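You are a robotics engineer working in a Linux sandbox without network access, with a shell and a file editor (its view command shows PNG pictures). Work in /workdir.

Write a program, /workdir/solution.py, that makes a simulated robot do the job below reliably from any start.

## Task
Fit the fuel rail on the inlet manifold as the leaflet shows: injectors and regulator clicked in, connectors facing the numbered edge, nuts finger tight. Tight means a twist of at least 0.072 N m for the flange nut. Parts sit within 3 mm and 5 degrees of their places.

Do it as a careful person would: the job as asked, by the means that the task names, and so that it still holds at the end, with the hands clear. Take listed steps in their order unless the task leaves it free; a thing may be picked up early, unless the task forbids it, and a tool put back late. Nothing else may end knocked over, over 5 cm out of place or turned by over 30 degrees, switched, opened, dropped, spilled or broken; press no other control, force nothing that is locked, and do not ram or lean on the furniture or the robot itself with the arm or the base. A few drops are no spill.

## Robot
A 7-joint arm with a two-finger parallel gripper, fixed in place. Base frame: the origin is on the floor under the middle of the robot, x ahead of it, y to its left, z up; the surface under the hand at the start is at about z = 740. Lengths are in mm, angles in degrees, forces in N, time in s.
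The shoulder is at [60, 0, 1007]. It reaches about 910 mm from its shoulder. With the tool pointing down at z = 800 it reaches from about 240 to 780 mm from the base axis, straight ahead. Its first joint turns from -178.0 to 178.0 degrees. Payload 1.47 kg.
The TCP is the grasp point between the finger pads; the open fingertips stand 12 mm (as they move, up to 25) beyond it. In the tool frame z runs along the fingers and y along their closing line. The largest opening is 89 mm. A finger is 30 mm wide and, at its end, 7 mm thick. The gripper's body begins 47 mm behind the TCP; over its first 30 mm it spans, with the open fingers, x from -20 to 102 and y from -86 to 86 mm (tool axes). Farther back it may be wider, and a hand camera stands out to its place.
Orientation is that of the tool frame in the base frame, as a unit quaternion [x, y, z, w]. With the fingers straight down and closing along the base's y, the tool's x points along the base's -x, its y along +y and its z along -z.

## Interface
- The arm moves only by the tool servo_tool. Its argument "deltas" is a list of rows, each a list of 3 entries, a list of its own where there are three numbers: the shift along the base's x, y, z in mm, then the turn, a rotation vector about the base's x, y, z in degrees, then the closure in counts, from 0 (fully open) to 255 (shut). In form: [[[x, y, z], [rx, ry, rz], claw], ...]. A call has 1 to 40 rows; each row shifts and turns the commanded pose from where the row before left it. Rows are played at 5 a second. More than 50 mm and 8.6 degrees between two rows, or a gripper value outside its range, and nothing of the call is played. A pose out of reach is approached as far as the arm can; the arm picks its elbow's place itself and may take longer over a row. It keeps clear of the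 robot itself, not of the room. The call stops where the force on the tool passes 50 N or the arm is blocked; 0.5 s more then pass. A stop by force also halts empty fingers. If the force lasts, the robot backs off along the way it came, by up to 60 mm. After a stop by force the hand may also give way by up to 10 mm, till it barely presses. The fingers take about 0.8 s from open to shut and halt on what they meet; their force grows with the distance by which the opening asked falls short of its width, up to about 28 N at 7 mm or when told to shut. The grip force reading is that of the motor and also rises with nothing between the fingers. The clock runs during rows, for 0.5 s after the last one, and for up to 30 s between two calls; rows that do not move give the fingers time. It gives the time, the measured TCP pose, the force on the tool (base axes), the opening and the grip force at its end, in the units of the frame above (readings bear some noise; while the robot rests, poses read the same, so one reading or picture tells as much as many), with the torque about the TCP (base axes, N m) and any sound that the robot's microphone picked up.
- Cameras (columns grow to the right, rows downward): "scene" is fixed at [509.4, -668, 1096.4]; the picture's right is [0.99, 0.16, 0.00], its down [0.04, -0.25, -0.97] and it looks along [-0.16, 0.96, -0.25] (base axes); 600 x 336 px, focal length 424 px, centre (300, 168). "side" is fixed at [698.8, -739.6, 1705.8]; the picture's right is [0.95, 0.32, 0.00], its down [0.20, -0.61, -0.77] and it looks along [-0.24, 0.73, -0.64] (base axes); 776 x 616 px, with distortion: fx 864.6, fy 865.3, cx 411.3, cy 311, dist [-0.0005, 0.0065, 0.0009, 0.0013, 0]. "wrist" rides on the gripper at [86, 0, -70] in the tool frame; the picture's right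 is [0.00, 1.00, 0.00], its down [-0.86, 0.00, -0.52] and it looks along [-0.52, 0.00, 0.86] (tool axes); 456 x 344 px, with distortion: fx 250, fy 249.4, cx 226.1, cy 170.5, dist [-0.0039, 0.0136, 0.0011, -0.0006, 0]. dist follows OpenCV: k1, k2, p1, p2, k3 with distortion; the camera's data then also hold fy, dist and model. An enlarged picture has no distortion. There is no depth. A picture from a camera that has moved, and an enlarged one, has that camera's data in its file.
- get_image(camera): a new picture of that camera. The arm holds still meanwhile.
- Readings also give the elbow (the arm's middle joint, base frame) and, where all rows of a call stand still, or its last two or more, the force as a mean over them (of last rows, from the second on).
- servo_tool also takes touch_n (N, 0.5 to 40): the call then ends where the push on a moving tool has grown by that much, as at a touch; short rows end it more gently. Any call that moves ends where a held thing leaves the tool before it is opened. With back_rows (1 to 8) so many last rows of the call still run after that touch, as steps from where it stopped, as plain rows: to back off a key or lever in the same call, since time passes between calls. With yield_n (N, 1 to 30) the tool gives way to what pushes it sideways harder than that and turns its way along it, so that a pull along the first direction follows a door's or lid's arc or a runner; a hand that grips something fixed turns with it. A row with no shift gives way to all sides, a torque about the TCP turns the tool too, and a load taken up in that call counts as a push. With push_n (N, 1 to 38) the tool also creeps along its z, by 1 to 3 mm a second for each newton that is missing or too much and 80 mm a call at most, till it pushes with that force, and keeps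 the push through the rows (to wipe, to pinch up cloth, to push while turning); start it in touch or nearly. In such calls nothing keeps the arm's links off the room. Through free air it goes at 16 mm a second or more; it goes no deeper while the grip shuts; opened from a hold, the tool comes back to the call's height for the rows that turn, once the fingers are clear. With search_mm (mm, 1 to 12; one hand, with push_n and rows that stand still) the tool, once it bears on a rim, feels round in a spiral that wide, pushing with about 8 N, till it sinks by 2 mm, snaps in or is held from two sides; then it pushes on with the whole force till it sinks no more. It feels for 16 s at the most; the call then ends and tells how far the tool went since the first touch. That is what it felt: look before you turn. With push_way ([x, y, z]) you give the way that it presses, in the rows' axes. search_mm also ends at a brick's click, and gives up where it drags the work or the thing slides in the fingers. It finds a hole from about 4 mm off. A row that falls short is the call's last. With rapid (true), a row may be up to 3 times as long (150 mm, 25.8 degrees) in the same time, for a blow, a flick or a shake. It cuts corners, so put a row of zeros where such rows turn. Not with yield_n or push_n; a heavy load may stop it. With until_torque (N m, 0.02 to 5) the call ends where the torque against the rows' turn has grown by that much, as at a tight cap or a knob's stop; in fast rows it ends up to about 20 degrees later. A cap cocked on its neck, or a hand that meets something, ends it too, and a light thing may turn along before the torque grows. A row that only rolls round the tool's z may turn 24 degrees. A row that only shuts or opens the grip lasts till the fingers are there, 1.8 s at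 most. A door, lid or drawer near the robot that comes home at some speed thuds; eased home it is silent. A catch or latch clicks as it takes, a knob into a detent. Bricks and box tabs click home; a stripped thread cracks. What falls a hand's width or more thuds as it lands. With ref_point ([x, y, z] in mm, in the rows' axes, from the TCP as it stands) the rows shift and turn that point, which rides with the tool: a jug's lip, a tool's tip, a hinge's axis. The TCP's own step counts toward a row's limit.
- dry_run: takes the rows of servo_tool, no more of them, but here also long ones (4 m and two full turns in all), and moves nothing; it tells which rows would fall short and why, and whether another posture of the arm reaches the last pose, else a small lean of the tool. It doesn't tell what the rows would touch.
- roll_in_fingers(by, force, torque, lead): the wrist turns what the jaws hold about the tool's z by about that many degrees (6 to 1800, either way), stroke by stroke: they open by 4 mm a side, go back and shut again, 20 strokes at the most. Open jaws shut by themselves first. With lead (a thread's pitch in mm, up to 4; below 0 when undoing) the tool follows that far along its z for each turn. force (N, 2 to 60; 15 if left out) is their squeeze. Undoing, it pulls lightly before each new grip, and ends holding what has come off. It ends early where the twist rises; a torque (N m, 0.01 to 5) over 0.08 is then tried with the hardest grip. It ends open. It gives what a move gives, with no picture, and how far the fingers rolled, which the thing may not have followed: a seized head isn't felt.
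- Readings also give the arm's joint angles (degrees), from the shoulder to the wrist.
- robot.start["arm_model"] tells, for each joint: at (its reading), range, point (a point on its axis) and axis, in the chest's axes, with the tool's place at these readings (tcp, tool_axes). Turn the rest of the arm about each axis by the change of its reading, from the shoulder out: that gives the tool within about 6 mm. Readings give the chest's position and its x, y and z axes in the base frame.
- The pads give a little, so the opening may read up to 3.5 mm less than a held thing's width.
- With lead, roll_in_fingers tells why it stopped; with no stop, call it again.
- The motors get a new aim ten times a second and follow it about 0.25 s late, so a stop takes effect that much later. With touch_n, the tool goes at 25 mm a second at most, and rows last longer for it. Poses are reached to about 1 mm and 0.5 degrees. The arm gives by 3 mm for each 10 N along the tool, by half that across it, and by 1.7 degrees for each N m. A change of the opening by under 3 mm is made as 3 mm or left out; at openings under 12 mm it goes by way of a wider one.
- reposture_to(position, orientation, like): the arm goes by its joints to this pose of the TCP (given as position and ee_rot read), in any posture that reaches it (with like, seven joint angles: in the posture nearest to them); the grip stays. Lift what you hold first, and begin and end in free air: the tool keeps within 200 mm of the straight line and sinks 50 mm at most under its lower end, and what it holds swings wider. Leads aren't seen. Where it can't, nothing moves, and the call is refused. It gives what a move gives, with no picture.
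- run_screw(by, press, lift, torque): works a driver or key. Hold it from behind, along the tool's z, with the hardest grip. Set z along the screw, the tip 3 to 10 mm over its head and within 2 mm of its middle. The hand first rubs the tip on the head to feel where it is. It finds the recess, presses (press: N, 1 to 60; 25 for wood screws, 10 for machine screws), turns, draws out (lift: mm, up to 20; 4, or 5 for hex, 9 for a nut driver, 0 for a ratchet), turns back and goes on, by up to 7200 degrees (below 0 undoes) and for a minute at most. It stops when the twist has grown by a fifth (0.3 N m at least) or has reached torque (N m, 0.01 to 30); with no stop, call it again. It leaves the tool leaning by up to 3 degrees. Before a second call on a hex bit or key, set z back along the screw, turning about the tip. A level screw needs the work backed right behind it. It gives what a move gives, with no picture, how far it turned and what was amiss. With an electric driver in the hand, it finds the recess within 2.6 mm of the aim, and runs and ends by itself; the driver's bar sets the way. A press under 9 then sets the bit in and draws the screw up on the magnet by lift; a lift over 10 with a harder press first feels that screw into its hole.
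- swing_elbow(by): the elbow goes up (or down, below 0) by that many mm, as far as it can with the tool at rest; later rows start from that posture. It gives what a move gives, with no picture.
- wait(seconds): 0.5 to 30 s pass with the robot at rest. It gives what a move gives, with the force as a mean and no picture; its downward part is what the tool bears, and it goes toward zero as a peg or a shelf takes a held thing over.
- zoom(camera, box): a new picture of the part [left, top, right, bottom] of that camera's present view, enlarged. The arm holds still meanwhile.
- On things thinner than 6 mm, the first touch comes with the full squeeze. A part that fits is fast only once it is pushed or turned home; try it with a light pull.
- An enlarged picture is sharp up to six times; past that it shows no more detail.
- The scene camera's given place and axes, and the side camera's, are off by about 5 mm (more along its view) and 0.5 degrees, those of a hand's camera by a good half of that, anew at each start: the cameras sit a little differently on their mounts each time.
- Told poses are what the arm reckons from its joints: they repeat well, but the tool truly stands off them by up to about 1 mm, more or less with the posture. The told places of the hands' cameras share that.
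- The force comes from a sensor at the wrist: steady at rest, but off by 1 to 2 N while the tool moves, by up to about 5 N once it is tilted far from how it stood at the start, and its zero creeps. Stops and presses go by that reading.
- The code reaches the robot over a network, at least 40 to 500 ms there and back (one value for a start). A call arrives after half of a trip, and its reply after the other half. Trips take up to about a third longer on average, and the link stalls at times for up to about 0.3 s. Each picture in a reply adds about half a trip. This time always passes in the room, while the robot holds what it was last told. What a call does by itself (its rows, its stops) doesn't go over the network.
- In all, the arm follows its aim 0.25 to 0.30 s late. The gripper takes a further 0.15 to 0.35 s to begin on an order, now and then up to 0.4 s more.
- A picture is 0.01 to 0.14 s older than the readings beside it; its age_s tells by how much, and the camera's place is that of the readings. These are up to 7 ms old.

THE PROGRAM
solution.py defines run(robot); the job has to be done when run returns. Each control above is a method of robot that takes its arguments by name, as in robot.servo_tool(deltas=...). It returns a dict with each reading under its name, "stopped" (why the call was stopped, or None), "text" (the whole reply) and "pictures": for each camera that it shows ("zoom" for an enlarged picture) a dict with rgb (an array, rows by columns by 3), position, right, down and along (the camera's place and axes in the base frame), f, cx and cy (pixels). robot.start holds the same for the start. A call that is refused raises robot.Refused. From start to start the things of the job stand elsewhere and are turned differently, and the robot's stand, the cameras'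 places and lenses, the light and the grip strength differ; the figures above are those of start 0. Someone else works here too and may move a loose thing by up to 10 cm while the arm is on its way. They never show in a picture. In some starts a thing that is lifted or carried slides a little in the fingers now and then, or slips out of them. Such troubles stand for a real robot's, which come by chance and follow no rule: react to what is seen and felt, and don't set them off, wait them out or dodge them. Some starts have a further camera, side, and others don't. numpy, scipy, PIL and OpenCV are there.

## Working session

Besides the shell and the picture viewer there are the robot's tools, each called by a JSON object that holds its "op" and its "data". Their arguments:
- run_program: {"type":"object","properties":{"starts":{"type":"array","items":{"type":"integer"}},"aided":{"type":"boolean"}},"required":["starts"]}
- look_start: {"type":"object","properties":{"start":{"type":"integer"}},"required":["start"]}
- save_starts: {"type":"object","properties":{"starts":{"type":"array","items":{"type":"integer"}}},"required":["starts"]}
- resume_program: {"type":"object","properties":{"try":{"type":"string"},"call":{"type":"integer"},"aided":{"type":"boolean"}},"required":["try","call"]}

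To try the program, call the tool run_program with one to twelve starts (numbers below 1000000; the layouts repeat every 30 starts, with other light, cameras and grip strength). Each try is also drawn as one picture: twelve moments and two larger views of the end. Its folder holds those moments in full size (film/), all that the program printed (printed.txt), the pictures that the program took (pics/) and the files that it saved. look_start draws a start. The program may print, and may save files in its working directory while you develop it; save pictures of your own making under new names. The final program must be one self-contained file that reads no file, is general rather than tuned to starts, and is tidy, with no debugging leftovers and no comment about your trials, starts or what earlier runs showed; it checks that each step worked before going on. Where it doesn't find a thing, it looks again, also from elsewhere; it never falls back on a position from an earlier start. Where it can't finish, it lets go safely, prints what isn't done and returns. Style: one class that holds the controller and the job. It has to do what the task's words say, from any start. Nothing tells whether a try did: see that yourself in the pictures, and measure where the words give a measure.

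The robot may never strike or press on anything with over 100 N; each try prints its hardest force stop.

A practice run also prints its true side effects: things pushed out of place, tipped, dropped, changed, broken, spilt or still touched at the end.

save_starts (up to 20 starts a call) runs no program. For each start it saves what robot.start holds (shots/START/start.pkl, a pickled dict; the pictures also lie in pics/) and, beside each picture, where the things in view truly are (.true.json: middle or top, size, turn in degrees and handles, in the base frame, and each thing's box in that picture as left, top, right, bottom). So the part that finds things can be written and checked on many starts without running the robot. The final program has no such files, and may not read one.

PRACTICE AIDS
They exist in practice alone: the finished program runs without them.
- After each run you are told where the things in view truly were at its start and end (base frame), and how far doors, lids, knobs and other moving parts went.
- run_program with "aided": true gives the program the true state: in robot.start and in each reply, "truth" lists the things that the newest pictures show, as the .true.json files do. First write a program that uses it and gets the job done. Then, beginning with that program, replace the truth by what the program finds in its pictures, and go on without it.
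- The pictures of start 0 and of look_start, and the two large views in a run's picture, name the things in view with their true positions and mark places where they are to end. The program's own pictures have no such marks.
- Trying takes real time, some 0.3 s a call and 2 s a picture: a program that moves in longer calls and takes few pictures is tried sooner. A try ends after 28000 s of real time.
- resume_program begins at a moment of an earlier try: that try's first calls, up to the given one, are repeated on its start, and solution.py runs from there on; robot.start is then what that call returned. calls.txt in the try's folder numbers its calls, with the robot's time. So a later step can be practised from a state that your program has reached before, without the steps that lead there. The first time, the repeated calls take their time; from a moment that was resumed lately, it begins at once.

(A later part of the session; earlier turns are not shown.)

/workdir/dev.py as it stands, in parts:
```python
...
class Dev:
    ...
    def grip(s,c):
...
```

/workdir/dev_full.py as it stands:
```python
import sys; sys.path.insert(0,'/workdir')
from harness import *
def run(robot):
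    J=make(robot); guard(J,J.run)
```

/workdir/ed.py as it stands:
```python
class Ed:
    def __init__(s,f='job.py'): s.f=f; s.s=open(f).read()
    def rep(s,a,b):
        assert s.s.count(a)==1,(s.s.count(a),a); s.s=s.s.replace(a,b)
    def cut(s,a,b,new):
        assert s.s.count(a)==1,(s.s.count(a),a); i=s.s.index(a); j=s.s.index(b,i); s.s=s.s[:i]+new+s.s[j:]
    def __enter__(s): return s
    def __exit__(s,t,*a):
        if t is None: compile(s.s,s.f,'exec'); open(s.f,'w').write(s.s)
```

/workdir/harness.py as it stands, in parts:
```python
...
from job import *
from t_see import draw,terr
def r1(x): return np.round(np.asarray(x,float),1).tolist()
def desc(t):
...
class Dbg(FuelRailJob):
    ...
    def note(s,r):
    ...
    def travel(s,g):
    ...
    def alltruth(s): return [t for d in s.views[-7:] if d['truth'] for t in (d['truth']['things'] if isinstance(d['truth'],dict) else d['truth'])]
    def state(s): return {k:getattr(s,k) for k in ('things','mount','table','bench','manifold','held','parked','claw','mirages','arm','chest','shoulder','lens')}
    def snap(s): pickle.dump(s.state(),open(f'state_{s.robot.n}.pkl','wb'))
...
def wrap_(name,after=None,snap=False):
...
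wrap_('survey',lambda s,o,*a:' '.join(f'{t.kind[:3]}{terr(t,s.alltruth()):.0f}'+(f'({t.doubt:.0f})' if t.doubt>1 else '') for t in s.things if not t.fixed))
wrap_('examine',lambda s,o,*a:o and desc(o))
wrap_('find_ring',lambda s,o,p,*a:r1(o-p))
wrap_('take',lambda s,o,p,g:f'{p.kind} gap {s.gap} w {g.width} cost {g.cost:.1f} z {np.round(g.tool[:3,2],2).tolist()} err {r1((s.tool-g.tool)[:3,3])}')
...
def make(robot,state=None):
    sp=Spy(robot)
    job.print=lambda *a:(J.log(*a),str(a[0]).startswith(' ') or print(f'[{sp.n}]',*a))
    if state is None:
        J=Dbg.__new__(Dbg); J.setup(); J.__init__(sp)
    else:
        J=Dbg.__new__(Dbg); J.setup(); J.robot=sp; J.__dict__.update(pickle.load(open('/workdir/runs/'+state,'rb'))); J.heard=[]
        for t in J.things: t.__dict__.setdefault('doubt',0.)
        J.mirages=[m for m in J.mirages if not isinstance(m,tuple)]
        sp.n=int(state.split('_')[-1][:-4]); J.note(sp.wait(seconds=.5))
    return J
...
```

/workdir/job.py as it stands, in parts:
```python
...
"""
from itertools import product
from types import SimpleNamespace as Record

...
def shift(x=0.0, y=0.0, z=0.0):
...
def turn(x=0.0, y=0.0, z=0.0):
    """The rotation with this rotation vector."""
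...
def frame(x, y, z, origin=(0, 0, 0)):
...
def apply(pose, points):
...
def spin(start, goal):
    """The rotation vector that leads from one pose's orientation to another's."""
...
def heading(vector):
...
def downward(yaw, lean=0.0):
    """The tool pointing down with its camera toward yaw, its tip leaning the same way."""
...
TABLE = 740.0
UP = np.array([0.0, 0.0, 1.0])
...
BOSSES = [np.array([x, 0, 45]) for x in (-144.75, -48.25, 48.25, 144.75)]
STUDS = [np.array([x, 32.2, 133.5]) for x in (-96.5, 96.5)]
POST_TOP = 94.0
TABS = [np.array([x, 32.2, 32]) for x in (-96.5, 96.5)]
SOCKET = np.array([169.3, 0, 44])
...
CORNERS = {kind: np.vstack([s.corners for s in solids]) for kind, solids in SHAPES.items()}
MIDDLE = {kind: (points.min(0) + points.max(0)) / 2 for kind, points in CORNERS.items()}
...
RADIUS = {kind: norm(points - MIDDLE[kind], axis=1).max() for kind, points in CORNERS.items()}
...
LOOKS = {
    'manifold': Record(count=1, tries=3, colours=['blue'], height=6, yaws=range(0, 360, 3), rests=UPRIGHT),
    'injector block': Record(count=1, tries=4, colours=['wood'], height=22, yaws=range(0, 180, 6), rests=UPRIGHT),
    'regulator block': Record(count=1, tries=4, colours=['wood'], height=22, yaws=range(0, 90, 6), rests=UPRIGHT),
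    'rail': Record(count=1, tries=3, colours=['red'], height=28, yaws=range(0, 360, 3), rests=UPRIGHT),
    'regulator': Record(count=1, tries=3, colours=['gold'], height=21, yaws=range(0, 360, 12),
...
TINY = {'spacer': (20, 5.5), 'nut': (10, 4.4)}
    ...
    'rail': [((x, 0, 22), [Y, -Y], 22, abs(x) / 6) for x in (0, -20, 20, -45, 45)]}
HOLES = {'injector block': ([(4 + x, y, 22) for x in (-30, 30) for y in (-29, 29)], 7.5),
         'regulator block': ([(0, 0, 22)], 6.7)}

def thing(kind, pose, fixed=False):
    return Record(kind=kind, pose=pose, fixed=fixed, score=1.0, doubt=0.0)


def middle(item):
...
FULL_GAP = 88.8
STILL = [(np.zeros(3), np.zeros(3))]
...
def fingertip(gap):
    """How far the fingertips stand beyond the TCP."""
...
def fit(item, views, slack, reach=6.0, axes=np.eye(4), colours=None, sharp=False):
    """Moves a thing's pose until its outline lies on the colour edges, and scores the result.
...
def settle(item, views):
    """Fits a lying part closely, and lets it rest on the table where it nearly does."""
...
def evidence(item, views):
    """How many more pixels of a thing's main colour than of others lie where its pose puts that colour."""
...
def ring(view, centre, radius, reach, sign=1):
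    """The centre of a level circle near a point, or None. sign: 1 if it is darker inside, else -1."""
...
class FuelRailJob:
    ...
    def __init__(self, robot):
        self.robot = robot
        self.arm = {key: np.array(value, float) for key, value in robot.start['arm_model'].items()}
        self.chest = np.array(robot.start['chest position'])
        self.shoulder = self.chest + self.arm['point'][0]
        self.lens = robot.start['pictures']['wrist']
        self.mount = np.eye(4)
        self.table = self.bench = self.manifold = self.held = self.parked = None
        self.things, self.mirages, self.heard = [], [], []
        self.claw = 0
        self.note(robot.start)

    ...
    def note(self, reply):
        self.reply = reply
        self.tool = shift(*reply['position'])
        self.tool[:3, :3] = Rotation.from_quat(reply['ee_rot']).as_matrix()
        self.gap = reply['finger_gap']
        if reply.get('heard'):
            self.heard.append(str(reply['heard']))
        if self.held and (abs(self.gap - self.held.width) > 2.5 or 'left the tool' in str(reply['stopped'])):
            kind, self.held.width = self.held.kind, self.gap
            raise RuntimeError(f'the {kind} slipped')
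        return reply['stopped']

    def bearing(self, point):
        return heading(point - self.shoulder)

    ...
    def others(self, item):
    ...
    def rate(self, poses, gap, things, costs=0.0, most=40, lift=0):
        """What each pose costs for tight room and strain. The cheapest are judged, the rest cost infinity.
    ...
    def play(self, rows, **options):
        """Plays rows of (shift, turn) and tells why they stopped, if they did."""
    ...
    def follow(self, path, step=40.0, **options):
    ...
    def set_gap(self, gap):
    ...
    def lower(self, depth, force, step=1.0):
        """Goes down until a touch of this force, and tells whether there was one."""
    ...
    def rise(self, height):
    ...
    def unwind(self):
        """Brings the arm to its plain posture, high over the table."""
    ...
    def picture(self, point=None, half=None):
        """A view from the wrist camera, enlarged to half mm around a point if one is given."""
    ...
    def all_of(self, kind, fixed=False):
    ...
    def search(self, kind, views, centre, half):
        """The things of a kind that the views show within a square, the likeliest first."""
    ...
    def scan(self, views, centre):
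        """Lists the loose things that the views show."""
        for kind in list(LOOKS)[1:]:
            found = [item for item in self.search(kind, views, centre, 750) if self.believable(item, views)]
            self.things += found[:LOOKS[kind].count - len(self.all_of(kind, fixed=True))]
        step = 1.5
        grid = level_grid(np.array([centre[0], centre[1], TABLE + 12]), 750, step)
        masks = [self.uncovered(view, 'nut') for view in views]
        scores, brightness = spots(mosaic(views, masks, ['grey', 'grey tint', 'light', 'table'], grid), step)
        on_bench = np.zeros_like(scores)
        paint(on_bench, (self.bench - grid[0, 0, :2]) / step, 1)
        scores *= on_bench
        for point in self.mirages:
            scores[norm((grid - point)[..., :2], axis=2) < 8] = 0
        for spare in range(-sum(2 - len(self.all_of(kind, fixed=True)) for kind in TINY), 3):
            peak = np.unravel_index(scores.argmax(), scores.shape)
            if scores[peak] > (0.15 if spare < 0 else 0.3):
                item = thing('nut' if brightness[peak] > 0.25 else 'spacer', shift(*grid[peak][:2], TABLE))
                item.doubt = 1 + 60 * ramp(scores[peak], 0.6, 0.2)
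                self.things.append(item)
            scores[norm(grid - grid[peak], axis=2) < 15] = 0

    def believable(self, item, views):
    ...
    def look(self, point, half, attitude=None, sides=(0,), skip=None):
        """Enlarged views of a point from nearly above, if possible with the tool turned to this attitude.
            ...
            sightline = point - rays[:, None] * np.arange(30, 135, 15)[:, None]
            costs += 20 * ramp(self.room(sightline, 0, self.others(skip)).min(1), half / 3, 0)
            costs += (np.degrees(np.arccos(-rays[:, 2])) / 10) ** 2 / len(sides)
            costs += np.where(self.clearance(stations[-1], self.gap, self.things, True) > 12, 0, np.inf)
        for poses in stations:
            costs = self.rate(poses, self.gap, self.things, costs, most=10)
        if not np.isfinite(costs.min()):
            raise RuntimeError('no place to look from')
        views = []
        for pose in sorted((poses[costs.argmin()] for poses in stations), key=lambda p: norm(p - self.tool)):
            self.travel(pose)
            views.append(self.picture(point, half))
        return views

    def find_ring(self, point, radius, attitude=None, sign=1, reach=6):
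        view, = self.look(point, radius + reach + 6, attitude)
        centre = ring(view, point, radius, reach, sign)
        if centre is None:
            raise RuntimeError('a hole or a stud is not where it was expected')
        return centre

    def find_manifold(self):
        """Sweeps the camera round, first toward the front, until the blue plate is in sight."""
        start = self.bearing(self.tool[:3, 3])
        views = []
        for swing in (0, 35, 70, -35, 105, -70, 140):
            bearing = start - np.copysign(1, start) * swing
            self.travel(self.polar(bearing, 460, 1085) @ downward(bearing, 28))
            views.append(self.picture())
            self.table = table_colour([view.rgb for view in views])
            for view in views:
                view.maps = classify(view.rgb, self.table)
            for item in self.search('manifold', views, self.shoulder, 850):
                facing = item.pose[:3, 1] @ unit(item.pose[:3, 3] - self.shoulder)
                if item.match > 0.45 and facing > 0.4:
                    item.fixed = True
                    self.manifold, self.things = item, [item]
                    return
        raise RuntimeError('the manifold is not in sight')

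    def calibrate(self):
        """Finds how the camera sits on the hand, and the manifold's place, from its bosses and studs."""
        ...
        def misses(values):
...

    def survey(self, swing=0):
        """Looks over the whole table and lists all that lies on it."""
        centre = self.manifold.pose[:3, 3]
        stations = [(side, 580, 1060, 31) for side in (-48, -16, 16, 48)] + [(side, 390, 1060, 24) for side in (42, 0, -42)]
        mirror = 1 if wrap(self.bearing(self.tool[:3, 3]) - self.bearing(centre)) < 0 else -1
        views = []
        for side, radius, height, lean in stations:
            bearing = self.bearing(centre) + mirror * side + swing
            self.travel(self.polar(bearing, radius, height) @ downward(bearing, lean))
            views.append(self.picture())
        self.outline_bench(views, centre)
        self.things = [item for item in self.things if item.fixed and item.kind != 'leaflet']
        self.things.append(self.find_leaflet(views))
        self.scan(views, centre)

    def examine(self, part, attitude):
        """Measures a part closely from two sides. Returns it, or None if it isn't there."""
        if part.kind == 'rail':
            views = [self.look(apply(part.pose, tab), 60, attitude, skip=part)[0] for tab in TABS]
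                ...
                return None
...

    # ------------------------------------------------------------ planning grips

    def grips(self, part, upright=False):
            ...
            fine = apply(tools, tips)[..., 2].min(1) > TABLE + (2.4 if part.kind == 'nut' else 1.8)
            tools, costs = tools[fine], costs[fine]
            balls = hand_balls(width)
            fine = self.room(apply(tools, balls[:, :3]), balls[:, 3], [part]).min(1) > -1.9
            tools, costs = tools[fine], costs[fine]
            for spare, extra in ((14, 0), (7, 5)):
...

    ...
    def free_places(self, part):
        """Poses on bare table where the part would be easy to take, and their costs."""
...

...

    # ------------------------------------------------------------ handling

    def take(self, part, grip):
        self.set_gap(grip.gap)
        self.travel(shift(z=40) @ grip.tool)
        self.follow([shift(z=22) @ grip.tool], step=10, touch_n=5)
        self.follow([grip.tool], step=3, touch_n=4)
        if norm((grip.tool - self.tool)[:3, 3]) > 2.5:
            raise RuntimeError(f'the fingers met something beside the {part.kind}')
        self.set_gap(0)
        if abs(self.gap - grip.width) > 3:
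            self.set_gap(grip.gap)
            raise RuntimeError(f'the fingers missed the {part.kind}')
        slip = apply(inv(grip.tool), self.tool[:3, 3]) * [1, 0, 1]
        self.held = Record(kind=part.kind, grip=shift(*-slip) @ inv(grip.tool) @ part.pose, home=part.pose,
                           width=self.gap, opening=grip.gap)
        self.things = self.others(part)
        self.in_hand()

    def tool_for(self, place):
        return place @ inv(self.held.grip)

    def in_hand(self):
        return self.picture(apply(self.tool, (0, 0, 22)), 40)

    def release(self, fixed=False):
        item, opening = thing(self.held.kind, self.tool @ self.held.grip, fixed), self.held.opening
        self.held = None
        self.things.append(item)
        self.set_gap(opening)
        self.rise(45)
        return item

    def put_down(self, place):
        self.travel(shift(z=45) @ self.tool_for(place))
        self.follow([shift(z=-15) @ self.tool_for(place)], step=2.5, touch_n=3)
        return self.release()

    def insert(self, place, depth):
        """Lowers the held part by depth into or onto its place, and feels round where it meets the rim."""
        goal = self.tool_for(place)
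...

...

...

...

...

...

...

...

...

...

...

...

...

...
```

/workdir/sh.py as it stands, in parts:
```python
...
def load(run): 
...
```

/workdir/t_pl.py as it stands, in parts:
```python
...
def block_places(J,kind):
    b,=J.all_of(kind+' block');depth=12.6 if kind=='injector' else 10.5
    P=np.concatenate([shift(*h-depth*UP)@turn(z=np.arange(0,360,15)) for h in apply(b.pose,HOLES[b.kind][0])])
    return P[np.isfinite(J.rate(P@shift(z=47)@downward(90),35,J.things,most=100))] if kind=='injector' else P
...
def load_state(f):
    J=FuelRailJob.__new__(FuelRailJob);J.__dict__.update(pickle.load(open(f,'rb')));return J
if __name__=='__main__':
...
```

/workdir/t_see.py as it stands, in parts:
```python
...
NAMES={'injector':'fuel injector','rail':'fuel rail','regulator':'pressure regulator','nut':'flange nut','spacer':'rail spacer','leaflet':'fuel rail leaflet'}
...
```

View /workdir/v/a.png

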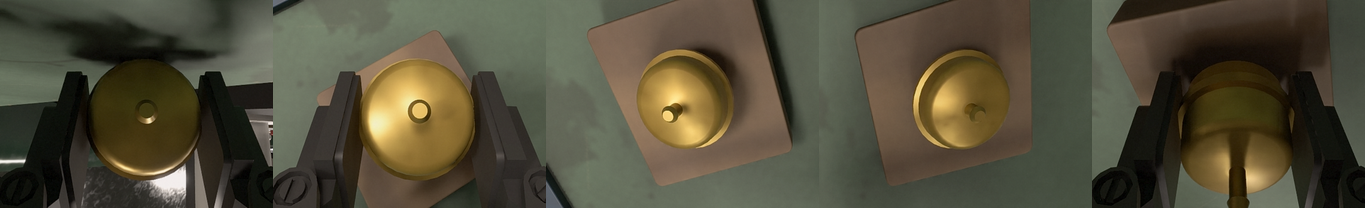

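```bash
cd /workdir
python3 - <<'E'
from ed import Ed
with Ed() as e:
    e.rep("POST_TOP = 94.0\n","POST_TOP, PILOT, PITCH = 94.0, 7.2, 1.25\n")
    e.rep("""        self.things, self.mirages, self.heard = [], [], []
        self.claw = 0
""","""        self.things, self.mirages, self.misses = [], [], []
        self.claw = self.tries = 0
        self.clicked = False
""")
    e.cut("        if reply.get('heard'):","    def bearing(","""        for sound in re.findall('snap|click|pop', str(reply.get('heard'))):
            self.clicked = sound != 'pop'
        if self.held and self.held.firm and (abs(self.gap - self.held.width) > 2.5 or 'left the tool' in str(reply['stopped'])):
            self.held.firm = False
            raise RuntimeError(f'the {self.held.kind} slipped')
        return reply['stopped']

""")
    e.rep("from itertools import product\n","import re\nfrom itertools import product\n")
    e.rep("""            found = [item for item in self.search(kind, views, centre, 750) if self.believable(item, views)]
            self.things += found[:LOOKS[kind].count - len(self.all_of(kind, fixed=True))]
""","""            found = self.search(kind, views, centre, 750)
            for item in found:
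                item.doubt = 0 if self.believable(item, views) else 40
            found = [item for item in found if not item.doubt or all(norm(middle(item) - p) > 20 for p in self.mirages)]
            self.things += sorted(found, key=lambda item: item.doubt)[:LOOKS[kind].count - len(self.all_of(kind, True))]
""")
    e.cut("    def find_ring(self","    def find_manifold(",'''    def find_ring(self, point, radius, sign=1, reach=4):
        view, = self.look(point, radius + reach + 8)
        return ring(view, point, radius, reach, sign)

''')
    e.rep("    def survey(self, swing=0):","    def survey(self):")
    e.rep("        views = []\n        for side, radius, height, lean in stations:","        views, swing = [], (0, 0, 12, -12, 26, -26)[self.tries % 6]\n        for side, radius, height, lean in stations:")
    e.cut("    def examine(self","    # ------------------------------------------------------------ planning",'''    def examine(self, part, attitude=None):
        """Measures a loose part closely from two sides, and tells whether it is there."""
        if part.kind == 'rail':
            views = [self.look(apply(part.pose, tab), 60, attitude, skip=part)[0] for tab in TABS]
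            fit(part, views, (10, 10, 0.3, 0.3, 0.3, 5))
            holes = [ring(view, apply(part.pose, tab), 5.15, 3) for view, tab in zip(views, TABS)]
            if holes[0] is None or holes[1] is None:
                return False
            part.pose = shift(*np.mean(holes, 0)) @ turn(z=heading(holes[1] - holes[0])) @ shift(*-np.mean(TABS, 0))
            return True
        centre = middle(part)
        views = self.look(centre, max(RADIUS[part.kind] + 16, 32), attitude, (-15, 15), part)
        if part.kind in TINY:
            for kind, (height, radius) in TINY.items():
                mouths = [ring(view, np.array([*centre[:2], TABLE + height]), radius, 13) for view in views]
                if all(mouth is not None for mouth in mouths) and norm(mouths[0] - mouths[1]) < 2.5:
                    part.kind, part.pose = kind, shift(*np.mean(mouths, 0)[:2], TABLE)
                    return True
            return False
        found = [item for item in self.search(part.kind, views, centre, RADIUS[part.kind] + 25)
                 if self.believable(item, views) and norm(middle(item) - centre) < 20]
        if found:
            part.pose = min(found, key=lambda item: norm(middle(item) - centre)).pose
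            settle(part, views)
        return bool(found)

    def standing(self, kind, pose, attitude=None):
        """The injector or regulator that stands about at this pose, measured closely, or None."""
        centre = apply(pose, MIDDLE[kind])
        self.set_gap(FULL_GAP)
        known = [item for item in self.things if item.kind == kind and norm(middle(item) - centre) < 25]
        self.things = [item for item in self.things if all(item is not other for other in known)]
        part = thing(kind, pose, fixed=True)
        self.things.append(part)
        views = self.look(centre, RADIUS[kind] + 16, attitude, (-15, 15), part)
        colours = LOOKS[kind].colours[:1]
        guesses = [fit(thing(kind, pose @ turn(z=yaw)), views, (5, 5, 0.05, 0.01, 0.01, 20), colours=colours)
                   for yaw in range(0, 360, 40 if kind == 'injector' else 360)]
        part.pose = max(guesses, key=lambda guess: evidence(guess, views)).pose
        if fit(part, views, (5, 5, 2, 0.01, 0.01, 20), 2.5, colours=colours, sharp=True).score > 0.6:
            return part
        self.things = self.others(part) + [item for item in known if not item.fixed]
        return None

''')
    e.rep("""            tools, costs = tools[fine], costs[fine]
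            for spare, extra""","""            tools, costs = tools[fine], costs[fine]
            for miss in self.misses:
                costs += 10 * (norm((tools - miss)[:, :3, 3], axis=1) < 10) * (norm(spin(tools, miss), axis=1) < 20)
            for spare, extra""")
    e.cut("    # ------------------------------------------------------------ handling","def run(robot):",'''    # ------------------------------------------------------------ handling

    def take(self, part, grip):
        self.set_gap(grip.gap)
        self.travel(shift(z=40) @ grip.tool)
        self.misses.append(grip.tool)
        self.follow([shift(z=22) @ grip.tool], step=10, touch_n=5)
        self.follow([grip.tool], step=3, touch_n=4)
        if norm((grip.tool - self.tool)[:3, 3]) > 2.5:
            raise RuntimeError(f'the fingers met something beside the {part.kind}')
        self.set_gap(0)
        if abs(self.gap - grip.width) > 3:
            self.set_gap(grip.gap)
            raise RuntimeError(f'the fingers missed the {part.kind}')
        self.misses.pop()
        offset = apply(inv(grip.tool), self.tool[:3, 3]) * [1, 0, 1]
        self.held = Record(kind=part.kind, grip=shift(*-offset) @ inv(grip.tool) @ part.pose, home=part.pose,
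                           width=self.gap, opening=grip.gap, firm=True)
        self.things = self.others(part)
        self.in_hand()

    def tool_for(self, place):
        return place @ inv(self.held.grip)

    def in_hand(self):
        return self.picture(apply(self.tool, (0, 0, 22)), 40)

    def release(self, fixed=False, rise=45):
        item, opening = thing(self.held.kind, self.tool @ self.held.grip, fixed), self.held.opening
        self.held = None
        self.things.append(item)
        self.set_gap(opening)
        self.rise(rise)
        return item

    def put_down(self, place):
        self.travel(shift(z=45) @ self.tool_for(place))
        self.follow([shift(z=-15) @ self.tool_for(place)], step=2.5, touch_n=3)
        return self.release()

    def insert(self, place, depth):
        """Lowers the held part by depth into or onto its place, and feels round where it meets the rim."""
        goal = self.tool_for(place)
        self.travel(shift(z=depth + 22) @ goal)
        self.in_hand()
        self.clicked = False
        if not self.follow([shift(z=-6) @ goal], step=2.5, touch_n=3):
            raise RuntimeError(f'the {self.held.kind} passed by its place')
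        for feel in ({'yield_n': 1.5}, {'search_mm': 5}, {'yield_n': 1.5}, None):
            print('  ins', np.round((self.tool - goal)[:3, 3], 1), np.round(spin(goal, self.tool), 1), self.reply['contact_force'])
            if self.tool[2, 3] < goal[2, 3] + 3:
                return
            if feel:
                self.play(STILL * 14, push_n=6, push_way=[0, 0, -1], **feel)
        raise RuntimeError(f'the {self.held.kind} did not go into its place')

    def choose(self, kind, places):
        """Finds a part, measures it closely and plans how to bring it to one of the places."""
        for _ in range(8):
            plans = filter(None, [self.plan(part, places) for part in self.all_of(kind)])
            plan = min(plans, key=lambda p: p.cost + p.part.doubt, default=None)
            unsure = [item for item in self.things if item.doubt and (item.kind == kind or {item.kind, kind} == set(TINY))]
            if plan is None and not unsure:
                break
            part = plan.part if plan else min(unsure, key=lambda item: item.doubt)
            self.set_gap(FULL_GAP)
            if self.examine(part, plan.grip.tool if plan and self.tries % 3 < 2 else None):
                part.doubt = 0
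                plan = self.plan(part, places) if part.kind == kind else None
                if plan:
                    return plan
            elif part.doubt > 20:
                self.things = self.others(part)
                self.mirages.append(middle(part))
            else:
                raise RuntimeError(f'the {part.kind} is not where it was seen')
        self.mirages.clear()
        raise RuntimeError(f'no {kind} can be taken')

    def fetch(self, kind, places):
        """Picks up a part in a grip that serves for one of the places, and returns that place."""
        for _ in range(4):
            plan = self.choose(kind, places)
            print('  plan', round(plan.cost, 1), plan.aside)
            self.take(plan.part, plan.grip)
            self.rise(40)
            if not plan.aside:
                return plan.place
            self.put_down(plan.place)
        raise RuntimeError(f'the {kind} does not come to lie where it can be taken')

    def stand_up(self, kind):
        """Stands a part in a hole of its block, unless one is there, and returns its pose."""
        if not self.all_of(kind + ' block'):
            raise RuntimeError(f'the {kind} block is not in sight')
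        block, = self.all_of(kind + ' block')
        view, = self.look(middle(block) + 11 * UP, RADIUS[block.kind] * 0.8, skip=block)
        expected = apply(block.pose, HOLES[kind])
        holes = [ring(view, hole, BORES[kind], 12) for hole in expected]
        for guess, hole in zip(expected - DEPTHS[kind] * UP, holes):
            part = self.standing(kind, shift(*guess)) if hole is None else None
            if part:
                return part.pose
        self.things = [item for item in self.things
                       if not (item.fixed and item.kind == kind and norm(middle(item) - middle(block)) < 70)]
        holes = [hole for hole in holes if hole is not None]
        if 2 * len(holes) < len(expected):
            raise RuntimeError(f'the {block.kind} is not where it was seen')
        places = np.concatenate([shift(*hole - DEPTHS[kind] * UP) @ turn(z=np.arange(0, 360, 15)) for hole in holes])
        if kind == 'injector':
            places = places[np.isfinite(self.rate(places @ shift(z=47) @ downward(90), 35, self.things, most=100))]
        place = self.fetch(kind, places)
        self.insert(place, DEPTHS[kind])
        part = self.release(fixed=True)
        part.pose = shift(*place[:3, 3]) @ turn(z=heading(part.pose[:3, 0]))
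        return part.pose

    def press(self, force):
        """Pushes straight down and eases off."""
        z = self.tool.copy()
        self.play(STILL * 20, push_n=force, yield_n=4)
        print('  press', self.clicked, np.round((self.tool - z)[:3, 3], 1), np.round(spin(z, self.tool), 1), self.reply['contact_force'], self.reply['moment'])
        self.lower(-12, 5)

    def click_in(self):
        """Presses the held part home and lets go. It is fast if it clicked or resists a light pull."""
        if not self.clicked:
            self.press(21)
        z = self.tool.copy()
        resists = self.lower(-4, 6)
        print('  pull', resists, np.round((self.tool - z)[:3, 3], 1), self.reply['contact_force'])
        if not resists:
            self.lower(10, 3)
        part = self.release(fixed=True)
        if not self.clicked:
            self.set_gap(0)
            top = apply(part.pose, (0, 0, CORNERS[part.kind][:, 2].max()))
            thumb = shift(*top + fingertip(0) * UP) @ downward(heading(self.tool[:3, 0]))
            self.follow([shift(z=15) @ thumb], step=5, touch_n=3)
            self.follow([shift(z=-12) @ thumb], step=2, touch_n=3)
            self.press(32)
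            self.rise(30)
        return self.clicked or resists

    # ------------------------------------------------------------ the job

    def on_manifold(self, point, yaws=0.0):
        return self.manifold.pose @ shift(*point) @ turn(z=yaws)

    def plug_in(self, kind, mouth, yaws):
        """Clicks an injector or the regulator into the hole with this mouth, turned to one of the yaws."""
        hole, fast = self.find_ring(mouth, BORES[kind]), False
        seats = shift(*(mouth if hole is None else hole) - DEPTHS[kind] * UP) @ turn(z=yaws)
        seat = seats[0]
        if hole is not None:
            self.things = [item for item in self.things if not (item.fixed and item.kind == kind and norm(item.pose[:3, 3] - hole) < 25)]
            part = self.standing(kind, self.stand_up(kind), self.tool @ turn(y=0) if False else None)
            plan = self.plan(part, seats) if part else None
            if plan is None:
                raise RuntimeError(f'the {kind} does not stand where it can be taken')
            self.take(part, plan.grip)
            self.rise(35)
            self.insert(plan.place, DEPTHS[kind])
            seat, fast = plan.place, self.click_in()
        for _ in range(4):
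            part = self.standing(kind, seat, self.tool if fast else None)
            if part is None:
                raise RuntimeError(f'the {kind} is not in its place')
            error = spin(part.pose, seat)[2] if len(seats) == 1 else 0.0
            print('  off', np.round((part.pose - seat)[:3, 3], 1), round(error, 1))
            if fast and abs(error) < 2.5:
                return
            plan = self.plan(part, seats)
            if plan is None:
                break
            self.take(part, plan.grip)
            self.clicked = False
            self.follow([shift(*seat[:3, 3]) @ turn(z=error) @ shift(*-seat[:3, 3]) @ self.tool], until_torque=0.4)
            fast = self.click_in()
        raise RuntimeError(f'the {kind} is not clicked in straight')

    def fit_injector(self, boss):
        self.plug_in('injector', apply(self.manifold.pose, boss), [heading(self.manifold.pose[:3, 0])])

    def stud_top(self, stud):
        top = self.find_ring(apply(self.manifold.pose, stud), 3, -1, 3)
        if top is None:
            raise RuntimeError('a stud is not in sight')
        return top

    def fit_spacer(self, stud):
        length = stud[2] - POST_TOP
        self.insert(self.fetch('spacer', shift(*self.stud_top(stud) - length * UP) @ turn(z=np.arange(0, 360, 30))), length)
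        self.release(fixed=True)
        self.set_gap(FULL_GAP)
        self.look(apply(self.manifold.pose, stud) - 19 * UP, 25, None, (-15, 15))

    def fit_rail(self):
        self.insert(self.fetch('rail', self.on_manifold([0, 0, POST_TOP + 20 - 26])[None]), 19.5)
        self.press(15)
        self.release(fixed=True)

    def fit_nut(self, stud):
        self.insert(self.fetch('nut', shift(*self.stud_top(stud) - PILOT * UP) @ turn(z=np.arange(0, 360, 30))), PILOT)
        start = self.tool
        self.release(fixed=True, rise=0)
        self.follow([shift(z=0.5) @ start])
        rolled = 0
        while rolled < 2800:
            stopped = self.note(self.robot.roll_in_fingers(by=min(1800, 2810 - rolled), force=15, torque=0.12, lead=PITCH))
            rolled += max(self.reply['fingers rolled'], 100)
            print('  rolled', rolled, stopped, np.round((self.tool - start)[:3, 3], 1))
            if stopped and rolled > 1900:
                break
        self.set_gap(0)
        print('  tight', self.play([(0 * UP, -1.5 * UP)] * 14 + STILL, until_torque=0.12), self.gap, self.reply['moment'])
        self.set_gap(24)
        self.rise(40)
        self.set_gap(FULL_GAP)
        self.look(apply(self.manifold.pose, stud) - 10 * UP, 25, None, (-15, 15))

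    def fit_regulator(self):
        rail, = self.all_of('rail', fixed=True)
        self.plug_in('regulator', apply(rail.pose, SOCKET), np.arange(0, 360, 15))

    def let_go(self):
        """Lays what the hand holds on the bare table, and brings the hand clear."""
        if self.held:
            self.held.firm = False
        self.play(STILL * 4)
        if self.held and self.gap > 3:
            self.rise(30)
            attitude = frame(*self.held.home[:3, :3].T)
            if self.held.kind in DEPTHS and attitude[2, 2] > 0.9:
                attitude = turn(*50 * (attitude @ inv(self.held.grip))[:3, 1]) @ attitude
            places, costs = self.free_places(thing(self.held.kind, shift(*self.tool[:3, 3]) @ attitude))
            self.put_down(places[self.rate(self.tool_for(places), self.held.opening, self.things, costs, lift=45).argmin()])
        else:
            self.held = None
            self.set_gap(self.gap + 10)
            self.rise(40)

    def attempt(self, step, *arguments):
        for self.tries in range(12):
            try:
                if self.tries:
                    self.let_go()
                    self.set_gap(FULL_GAP)
                    self.survey()
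                return step(*arguments)
            except (RuntimeError, self.robot.Refused) as trouble:
                print(f'Trying again: {trouble}.')
        raise RuntimeError('gave up')

    def run(self):
        self.unwind()
        self.find_manifold()
        self.calibrate()
        self.survey()
        for boss in BOSSES:
            self.attempt(self.fit_injector, boss)
        for stud in STUDS:
            self.attempt(self.fit_spacer, stud)
        self.attempt(self.fit_rail)
        for stud in STUDS:
            self.attempt(self.fit_nut, stud)
        self.attempt(self.fit_regulator)
        self.unwind()


''')
    e.rep("self.standing(kind, self.stand_up(kind), self.tool @ turn(y=0) if False else None)","self.standing(kind, self.stand_up(kind))")
    e.cut("HOLES = {","def thing(",'''
# The parts that plug in: the holes of their blocks, the radius of a hole and how deep they go.
HOLES = {'injector': [(4 + x, y, 22) for x in (-30, 30) for y in (-29, 29)], 'regulator': [(0, 0, 22)]}
BORES = {'injector': 7.5, 'regulator': 7.0}
DEPTHS = {'injector': 12.6, 'regulator': 10.5}


''')
    e.rep("self.held = self.parked = None","self.held = None")
with Ed('harness.py') as e:
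    e.rep("'held','parked','claw','mirages'","'held','claw','mirages','misses','tries','clicked'")
    e.rep("wrap_('examine',lambda s,o,*a:o and desc(o))","""def tv(s,kind,c):
    T=s.robot.truth
    if not T: return ''
    T=[t for t in (T['things'] if isinstance(T,dict) else T) if t['name']==NAMES.get(kind,kind)]
    if not T: return 'no truth'
    t=min(T,key=lambda t:norm(c-t['centre']));return f"T{r1(t['centre']-c)} y{t['yaw']:.0f} t{t['tilt']}"
def cen(kind,P): return apply(P,(CORNERS[kind].min(0)+CORNERS[kind].max(0))/2)
wrap_('examine',lambda s,o,p,*a:f'{o} {desc(p)} {tv(s,p.kind,cen(p.kind,p.pose))}')
wrap_('standing',lambda s,o,k,P,*a:f'{o and desc(o)} {tv(s,k,cen(k,o.pose if o else P))}')
def _ih(s,o):
    P=s.tool@s.held.grip;return f'{tv(s,s.held.kind,cen(s.held.kind,P))} vs y{heading(P[:3,0]):.0f} t{np.degrees(np.arccos(min(1,P[2,2]))):.0f} #{len(s.views)-1}'
wrap_('in_hand',_ih)""")
    e.rep("from t_see import draw,terr","from t_see import draw,terr,NAMES")
    e.rep("lambda s,o,p,*a:r1(o-p))","lambda s,o,p,*a:o if o is None else r1(o-p))")
    e.rep("J.heard=[]","[J.__dict__.setdefault(k,v) for k,v in dict(misses=[],tries=0,clicked=False).items()]")
with Ed('t_pl.py') as e:
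    e.rep("HOLES[b.kind][0]","HOLES[kind]")
    e.rep("J.__dict__.update(pickle.load(open(f,'rb')));","J.misses=[];J.__dict__.update(pickle.load(open(f,'rb')));")
E
cp dev_full.py solution.py; python3 -c "import harness"
```

```text
(no output)
```

{"op": "run_program", "data": {"starts": [0,1,2,5], "aided": true}}

```text
start 0: the program ran to its end; ended at 2264 s after 961 calls; force stops 0; side effects: none; picture: runs/018_start0/film.png
truly, at the start (base frame, mm): fuel rail middle [358.0, 240.0, 762.0], turned -44.0 degrees; rail spacer middle [602.0, -80.0, 750.0], turned 108.0 degrees; rail spacer middle [595.0, 184.0, 750.0], turned 80.0 degrees; fuel injector middle [135.0, 405.0, 750.0], turned 24.0 degrees; fuel injector middle [214.0, 390.0, 750.0], turned 38.0 degrees; fuel injector middle [249.0, 525.0, 751.0], turned 129.0 degrees; fuel injector middle [106.0, 658.0, 750.0], turned -137.0 degrees; pressure regulator middle [499.0, 1.0, 761.0], turned 43.0 degrees; flange nut middle [205.0, 299.0, 745.0], turned -171.0 degrees; flange nut middle [526.0, 84.0, 745.0], turned -58.0 degrees; injector block middle [148.0, 559.0, 751.0], turned -45.0 degrees; fuel rail leaflet middle [585.0, 484.0, 873.0], turned -42.0 degrees
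truly, at the end (base frame, mm): fuel rail middle [405.0, 354.0, 850.0], turned -45.0 degrees; rail spacer middle [359.0, 423.0, 843.0], turned 168.0 degrees; rail spacer middle [495.0, 288.0, 843.0], turned 169.0 degrees; fuel injector middle [296.0, 429.0, 806.0], turned -44.0 degrees; fuel injector middle [432.0, 294.0, 806.0], turned -46.0 degrees; fuel injector middle [500.0, 226.0, 806.0], turned -44.0 degrees; fuel injector middle [364.0, 361.0, 806.0], turned -45.0 degrees; pressure regulator middle [523.0, 214.0, 892.0], turned 131.0 degrees; flange nut middle [494.0, 288.0, 864.0], turned 138.0 degrees; flange nut middle [359.0, 424.0, 864.0], turned -51.0 degrees; regulator block middle [692.0, 156.0, 751.0], turned -45.0 degrees; fuel rail leaflet middle [585.0, 484.0, 873.0], turned -42.0 degrees
[380] Trying again: the injector does not come to lie where it can be taken.
[630] Trying again: the regulator is not in its place.
[661] Trying again: the regulator is not in its place.
[690] Trying again: the regulator is not in its place.
[717] Trying again: the regulator is not in its place.
[731] Trying again: the arm fell short.
[764] Trying again: the regulator is not in its place.
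[791] Trying again: the regulator is not in its place.
[819] Trying again: the regulator is not in its place.
[847] Trying again: the regulator is not in its place.
[875] Trying again: the regulator is not in its place.
[889] Trying again: the arm fell short.
real 1964 calls 961 pics 250 cpu 243

start 1: the program ran to its end; ended at 2372 s after 1075 calls; force stops 0; side effects: none; picture: runs/018_start1/film.png
truly, at the start (base frame, mm): fuel rail middle [293.0, 283.0, 762.0], turned -41.0 degrees; rail spacer middle [588.0, 398.0, 750.0], turned 92.0 degrees; rail spacer middle [485.0, 94.0, 750.0], turned -135.0 degrees; fuel injector middle [45.0, 542.0, 750.0], turned -74.0 degrees; fuel injector middle [325.0, 334.0, 751.0], turned -92.0 degrees; fuel injector middle [316.0, 578.0, 757.0], turned 108.0 degrees; fuel injector middle [206.0, 240.0, 750.0], turned -113.0 degrees; pressure regulator middle [615.0, -67.0, 761.0], turned 55.0 degrees; flange nut middle [622.0, 32.0, 745.0], turned -56.0 degrees; flange nut middle [754.0, 13.0, 745.0], turned -99.0 degrees
truly, at the end (base frame, mm): fuel rail middle [293.0, 283.0, 762.0], turned -41.0 degrees; rail spacer middle [588.0, 398.0, 750.0], turned 92.0 degrees; rail spacer middle [485.0, 94.0, 750.0], turned -135.0 degrees; fuel injector middle [110.0, 538.0, 783.0], turned 150.0 degrees; fuel injector middle [432.0, 293.0, 806.0], turned -45.0 degrees; fuel injector middle [364.0, 361.0, 806.0], turned -45.0 degrees; fuel injector middle [296.0, 429.0, 806.0], turned -45.0 degrees; pressure regulator middle [615.0, -67.0, 761.0], turned 55.0 degrees; flange nut middle [622.0, 32.0, 745.0], turned -56.0 degrees; flange nut middle [754.0, 13.0, 745.0], turned -99.0 degrees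; injector block middle [100.0, 487.0, 751.0], turned -49.0 degrees
 again: the injector does not come to lie where it can be taken.
[680] Trying again: the fingers missed the injector.
[769] Trying again: the injector does not come to lie where it can be taken.
[866] Trying again: the injector does not come to lie where it can be taken.
[1042] Trying again: stopped while rising: stopped in row 4: the arm was blocked (arm near the robot's body); the commanded pose is now the measured one.
[1045] Trying again: stopped while rising: stopped in row 2: the arm was blocked (arm near the robot's body); the commanded pose is now the measured one.
[1048] Trying again: stopped while rising: stopped in row 2: the arm was blocked (arm near the robot's body); the commanded pose is now the measured one.
[1051] Trying again: stopped while rising: stopped in row 2: the arm was blocked (arm near the robot's body); the commanded pose is now the measured one.
[1054] Trying again: stopped while rising: stopped in row 2: the arm was blocked (arm near the robot's body); the commanded pose is now the measured one.
[1057] Trying again: stopped while rising: stopped in row 2: the arm was blocked (arm near the robot's body); the commanded pose is now the measured one.
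[1060] Trying again: stopped while rising: stopped in row 2: the arm was blocked (arm near the robot's body); the commanded pose is now the measured one.
[1063] Trying again: stopped while rising: stopped in row 1: the arm was blocked (arm near the robot's body); the commanded pose is now the measured one.
[1066] Trying again: stopped while rising: stopped in row 2: the arm was blocked (arm near the robot's body); the commanded pose is now the measured one.
[1069] Trying again: stopped while rising: stopped in row 1: the arm was blocked (arm near the robot's body); the commanded pose is now the measured one.
[1072] Trying again: stopped while rising: stopped in row 2: the arm was blocked (arm near the robot's body); the commanded pose is now the measured one.
[1075] Trying again: stopped while rising: stopped in row 2: the arm was blocked (arm near the robot's body); the commanded pose is now the measured one.
Traceback (most recent call last):
  File "/workdir/harness.py", line 79, in guard
    try: f()
         ~^^
  File "/workdir/job.py", line 1352, in run
    self.attempt(self.fit_injector, boss)
    ~~~~~~~~~~~~^^^^^^^^^^^^^^^^^^^^^^^^^
  File "/workdir/job.py", line 1344, in attempt
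    raise RuntimeError('gave up')
RuntimeError: gave up

real 2028 calls 1075 pics 245 cpu 389

start 2: the program ran to its end; ended at 2074 s after 975 calls; force stops 0; side effects: none; picture: runs/018_start2/film.png
truly, at the start (base frame, mm): fuel rail middle [394.0, 300.0, 762.0], turned 139.0 degrees; rail spacer middle [771.0, 265.0, 750.0], turned -14.0 degrees; rail spacer middle [853.0, 111.0, 750.0], turned -97.0 degrees; fuel injector middle [303.0, 721.0, 750.0], turned -140.0 degrees; fuel injector middle [375.0, 562.0, 750.0], turned -87.0 degrees; fuel injector middle [232.0, 286.0, 750.0], turned -98.0 degrees; fuel injector middle [168.0, 628.0, 750.0], turned -3.0 degrees; pressure regulator middle [661.0, 108.0, 761.0], turned -29.0 degrees; flange nut middle [709.0, -62.0, 745.0], turned 43.0 degrees; flange nut middle [371.0, 175.0, 745.0], turned 137.0 degrees
truly, at the end (base frame, mm): fuel rail middle [476.0, 353.0, 850.0], turned -45.0 degrees; rail spacer middle [429.0, 423.0, 843.0], turned 112.0 degrees; rail spacer middle [565.0, 287.0, 843.0], turned 37.0 degrees; fuel injector middle [571.0, 226.0, 806.0], turned -45.0 degrees; fuel injector middle [435.0, 361.0, 806.0], turned -44.0 degrees; fuel injector middle [367.0, 429.0, 806.0], turned -45.0 degrees; fuel injector middle [503.0, 293.0, 806.0], turned -45.0 degrees; pressure regulator middle [661.0, 108.0, 761.0], turned -29.0 degrees; flange nut middle [429.0, 423.0, 864.0], turned 37.0 degrees; flange nut middle [565.0, 288.0, 864.0], turned 101.0 degrees
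[152] Trying again: the injector does not come to lie where it can be taken.
[253] Trying again: the injector does not come to lie where it can be taken.
[341] Trying again: the injector does not come to lie where it can be taken.
[681] Trying again: the spacer slipped.
[740] Trying again: the rail slipped.
[854] Trying again: the regulator is not in its place.
[882] Trying again: the regulator is not in its place.
[910] Trying again: the regulator is not in its place.
[938] Trying again: the regulator is not in its place.
[954] Trying again: stopped on the way: stopped in row 2: the arm was blocked (arm near the robot's body); the commanded pose is now the measured one.
[957] Trying again: stopped while rising: stopped in row 2: the arm was blocked (arm near the robot's body); the commanded pose is now the measured one.
[960] Trying again: stopped while rising: stopped in row 2: the arm was blocked (arm near the robot's body); the commanded pose is now the measured one.
[963] Trying again: stopped while rising: stopped in row 2: the arm was blocked (arm near the robot's body); the commanded pose is now the measured one.
[966] Trying again: stopped while rising: stopped in row 2: the arm was blocked (arm near the robot's body); the commanded pose is now the measured one.
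[969] Trying again: stopped while rising: stopped in row 2: the arm was blocked (arm near the robot's body); the commanded pose is now the measured one.
[972] Trying again: stopped while rising: stopped in row 2: the arm was blocked (arm near the robot's body); the commanded pose is now the measured one.
[975] Trying again: stopped while rising: stopped in row 2: the arm was blocked (arm near the robot's body); the commanded pose is now the measured one.
Traceback (most recent call last):
  File "/workdir/harness.py", line 79, in guard
    try: f()
         ~^^
  File "/workdir/job.py", line 1358, in run
    self.attempt(self.fit_regulator)
    ~~~~~~~~~~~~^^^^^^^^^^^^^^^^^^^^
  File "/workdir/job.py", line 1344, in attempt
    raise RuntimeError('gave up')
RuntimeError: gave up

real 1902 calls 975 pics 236 cpu 241

start 5: the program ran to its end; ended at 2399 s after 1096 calls; force stops 0; side effects: none; picture: runs/018_start5/film.png
truly, at the start (base frame, mm): fuel rail middle [369.0, 215.0, 762.0], turned 65.0 degrees; rail spacer middle [411.0, -204.0, 750.0], turned -88.0 degrees; rail spacer middle [474.0, -132.0, 750.0], turned 84.0 degrees; fuel injector middle [338.0, 527.0, 750.0], turned 174.0 degrees; fuel injector middle [313.0, 535.0, 750.0], turned -23.0 degrees; fuel injector middle [624.0, 555.0, 750.0], turned -60.0 degrees; fuel injector middle [294.0, 478.0, 750.0], turned 111.0 degrees; pressure regulator middle [645.0, -91.0, 761.0], turned 85.0 degrees; flange nut middle [684.0, -19.0, 745.0], turned -160.0 degrees; flange nut middle [760.0, -6.0, 745.0], turned 33.0 degrees; regulator block middle [600.0, -180.0, 751.0], turned -90.0 degrees
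truly, at the end (base frame, mm): fuel rail middle [536.0, 164.0, 850.0], turned -90.0 degrees; rail spacer middle [553.0, 245.0, 843.0], turned -34.0 degrees; rail spacer middle [552.0, 54.0, 843.0], turned 116.0 degrees; fuel injector middle [513.0, 6.0, 806.0], turned -90.0 degrees; fuel injector middle [513.0, 102.0, 806.0], turned -91.0 degrees; fuel injector middle [513.0, 294.0, 806.0], turned -90.0 degrees; fuel injector middle [513.0, 198.0, 806.0], turned -90.0 degrees; pressure regulator middle [521.0, -18.0, 892.0], turned -70.0 degrees; flange nut middle [553.0, 54.0, 864.0], turned 171.0 degrees; flange nut middle [553.0, 246.0, 864.0], turned 38.0 degrees; regulator block middle [599.0, -181.0, 751.0], turned -90.0 degrees
[168] Trying again: the injector does not come to lie where it can be taken.
[266] Trying again: the injector does not come to lie where it can be taken.
[373] Trying again: the injector does not come to lie where it can be taken.
[653] Trying again: the injector does not come to lie where it can be taken.
[954] Trying again: the regulator slipped.
[980] Trying again: the regulator is not in its place.
[1008] Trying again: the regulator is not in its place.
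real 2178 calls 1096 pics 250 cpu 282
```

```bash
cd /workdir && grep -E "plan|take|examine|Trying" runs/018_start5/log.txt | sed -n 1,32p | sed -e 's/ err.*//; s/ m0.*//' | cut -c1-130; echo; grep -B7 -m1 "arm was blocked" runs/018_start1/log.txt | cut -c1-200; grep -B3 -m1 "arm was blocked" runs/018_start2/log.txt | cut -c1-200;  grep -B3 "fell short" runs/018_start0/log.txt | cut -c1-200
```

```text
[52 107s] examine True injector@[619.9, 563.2, 750.5] ax[-0.86, -0.5, -0.0] yaw-59.7
[52 107s]   plan 31.1 False
[59 124s] take injector gap 37.2 w 37.4 cost 20.7 z [0.4, 0.31, -0.86]
[77 160s] take injector gap 21.3 w 21 cost 1.7 z [-0.0, -0.0, -1.0]
[106 210s] examine True injector@[295.6, 471.3, 750.5] ax[0.93, 0.36, 0.0] yaw-68.8
[106 210s]   plan 56.7 True
[112 226s] take injector gap 20.3 w 21 cost 12.3 z [-0.27, -0.02, -0.96]
[125 267s] examine True injector@[431.0, -332.8, 750.6] ax[0.63, 0.78, 0.0] yaw141.0
[125 267s]   plan 51.3 True
[131 282s] take injector gap 66.9 w 67 cost 11.3 z [-0.09, 0.08, -0.99]
[141 305s] examine True injector@[432.8, -333.3, 750.5] ax[0.63, 0.78, -0.0] yaw140.9
[141 305s]   plan 51.3 True
[147 316s] take injector gap 66.9 w 67 cost 11.3 z [-0.09, 0.08, -0.99]
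[157 338s] examine True injector@[432.9, -334.2, 750.5] ax[0.63, 0.78, -0.0] yaw140.9
[157 338s]   plan 51.3 True
[163 349s] take injector gap 66.9 w 67 cost 11.3 z [-0.09, 0.08, -0.99]
[168 360s] Trying again: the injector does not come to lie where it can be taken.
[201 426s] examine True injector@[431.7, -333.6, 750.5] ax[0.64, 0.77, 0.0] yaw140.3
[201 426s]   plan 51.3 True
[208 442s] take injector gap 66.9 w 67 cost 11.3 z [-0.09, 0.08, -0.99]
[220 466s] examine True injector@[433.4, -334.4, 750.5] ax[0.64, 0.77, -0.0] yaw140.5
[220 466s]   plan 51.3 True
[227 477s] take injector gap 66.9 w 67 cost 11.3 z [-0.09, 0.08, -0.99]
[239 500s] examine True injector@[433.1, -334.1, 750.5] ax[0.64, 0.77, -0.0] yaw140.4
[239 500s]   plan 51.3 True
[245 511s] take injector gap 66.9 w 67 cost 11.3 z [-0.09, 0.08, -0.99]
[255 533s] examine True injector@[432.0, -333.4, 750.5] ax[0.64, 0.77, -0.0] yaw140.5
[255 533s]   plan 51.3 True
[261 544s] take injector gap 66.9 w 67 cost 11.3 z [-0.09, 0.08, -0.99]
[266 554s] Trying again: the injector does not come to lie where it can be taken.
[300 620s] examine True injector@[433.1, -333.7, 750.5] ax[0.64, 0.77, 0.0] yaw140.4
[300 620s]   plan 51.3 True

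[1029 2295s] examine True injector@[-22.5, 574.6, 750.5] ax[-0.96, -0.26, 0.0] yaw-74.8 m0.00 s0.87 T[0.5, -0.2, 0.2] y-74 t90
[1029 2295s]   plan 23.7 False
[1035 2309s] in_hand T[0.6, -1.2, 0.2] y-74 t90 vs y-71 t90 #243
[1035 2309s] take injector gap 37.3 w 37.4 cost 11.9 z [0.46, 0.2, -0.86] err [0.0, 0.1, 0.6]
[1038 2320s] in_hand T[0.2, 0.0, 0.5] y149 t1 vs y150 t0 #244
[1039 2323s]   ins [0.1 0.2 8.8] [-0.2  0.2 -0.1] [-0.7, -0.5, 1.5]
[1040 2327s]   ins [-0.5  1.1  0.3] [-0.4 -0.  -0.2] [-1.2, -1.2, 5.2]
[1042 2330s]    ! stopped in row 4: the arm was blocked (arm near the robot's  None [] [90.7, 551.3, 809.3] F [-1.1, -0.4, 2.5] gap 52.0
[933 2026s] find_ring None
[938 2030s] standing None T[67.3, -105.9, -130.1] y-29 t90
[938 2030s] Trying again: the regulator is not in its place.
[954 2052s]    ! stopped in row 2: the arm was blocked (arm near the robot's  None [] [-164.9, 534.7, 1060.3] F [0.5, 0.9, 1.1] gap 88.8
[712 1824s] find_ring None
[717 1829s] standing None T[-24.0, -211.7, -131.4] y43 t90
[717 1829s] Trying again: the regulator is not in its place.
[731 1854s] Trying again: the arm fell short.
--
[869 2090s] find_ring None
[875 2096s] standing None T[-24.0, -211.7, -131.4] y43 t90
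[875 2096s] Trying again: the regulator is not in its place.
[889 2121s] Trying again: the arm fell short.
```

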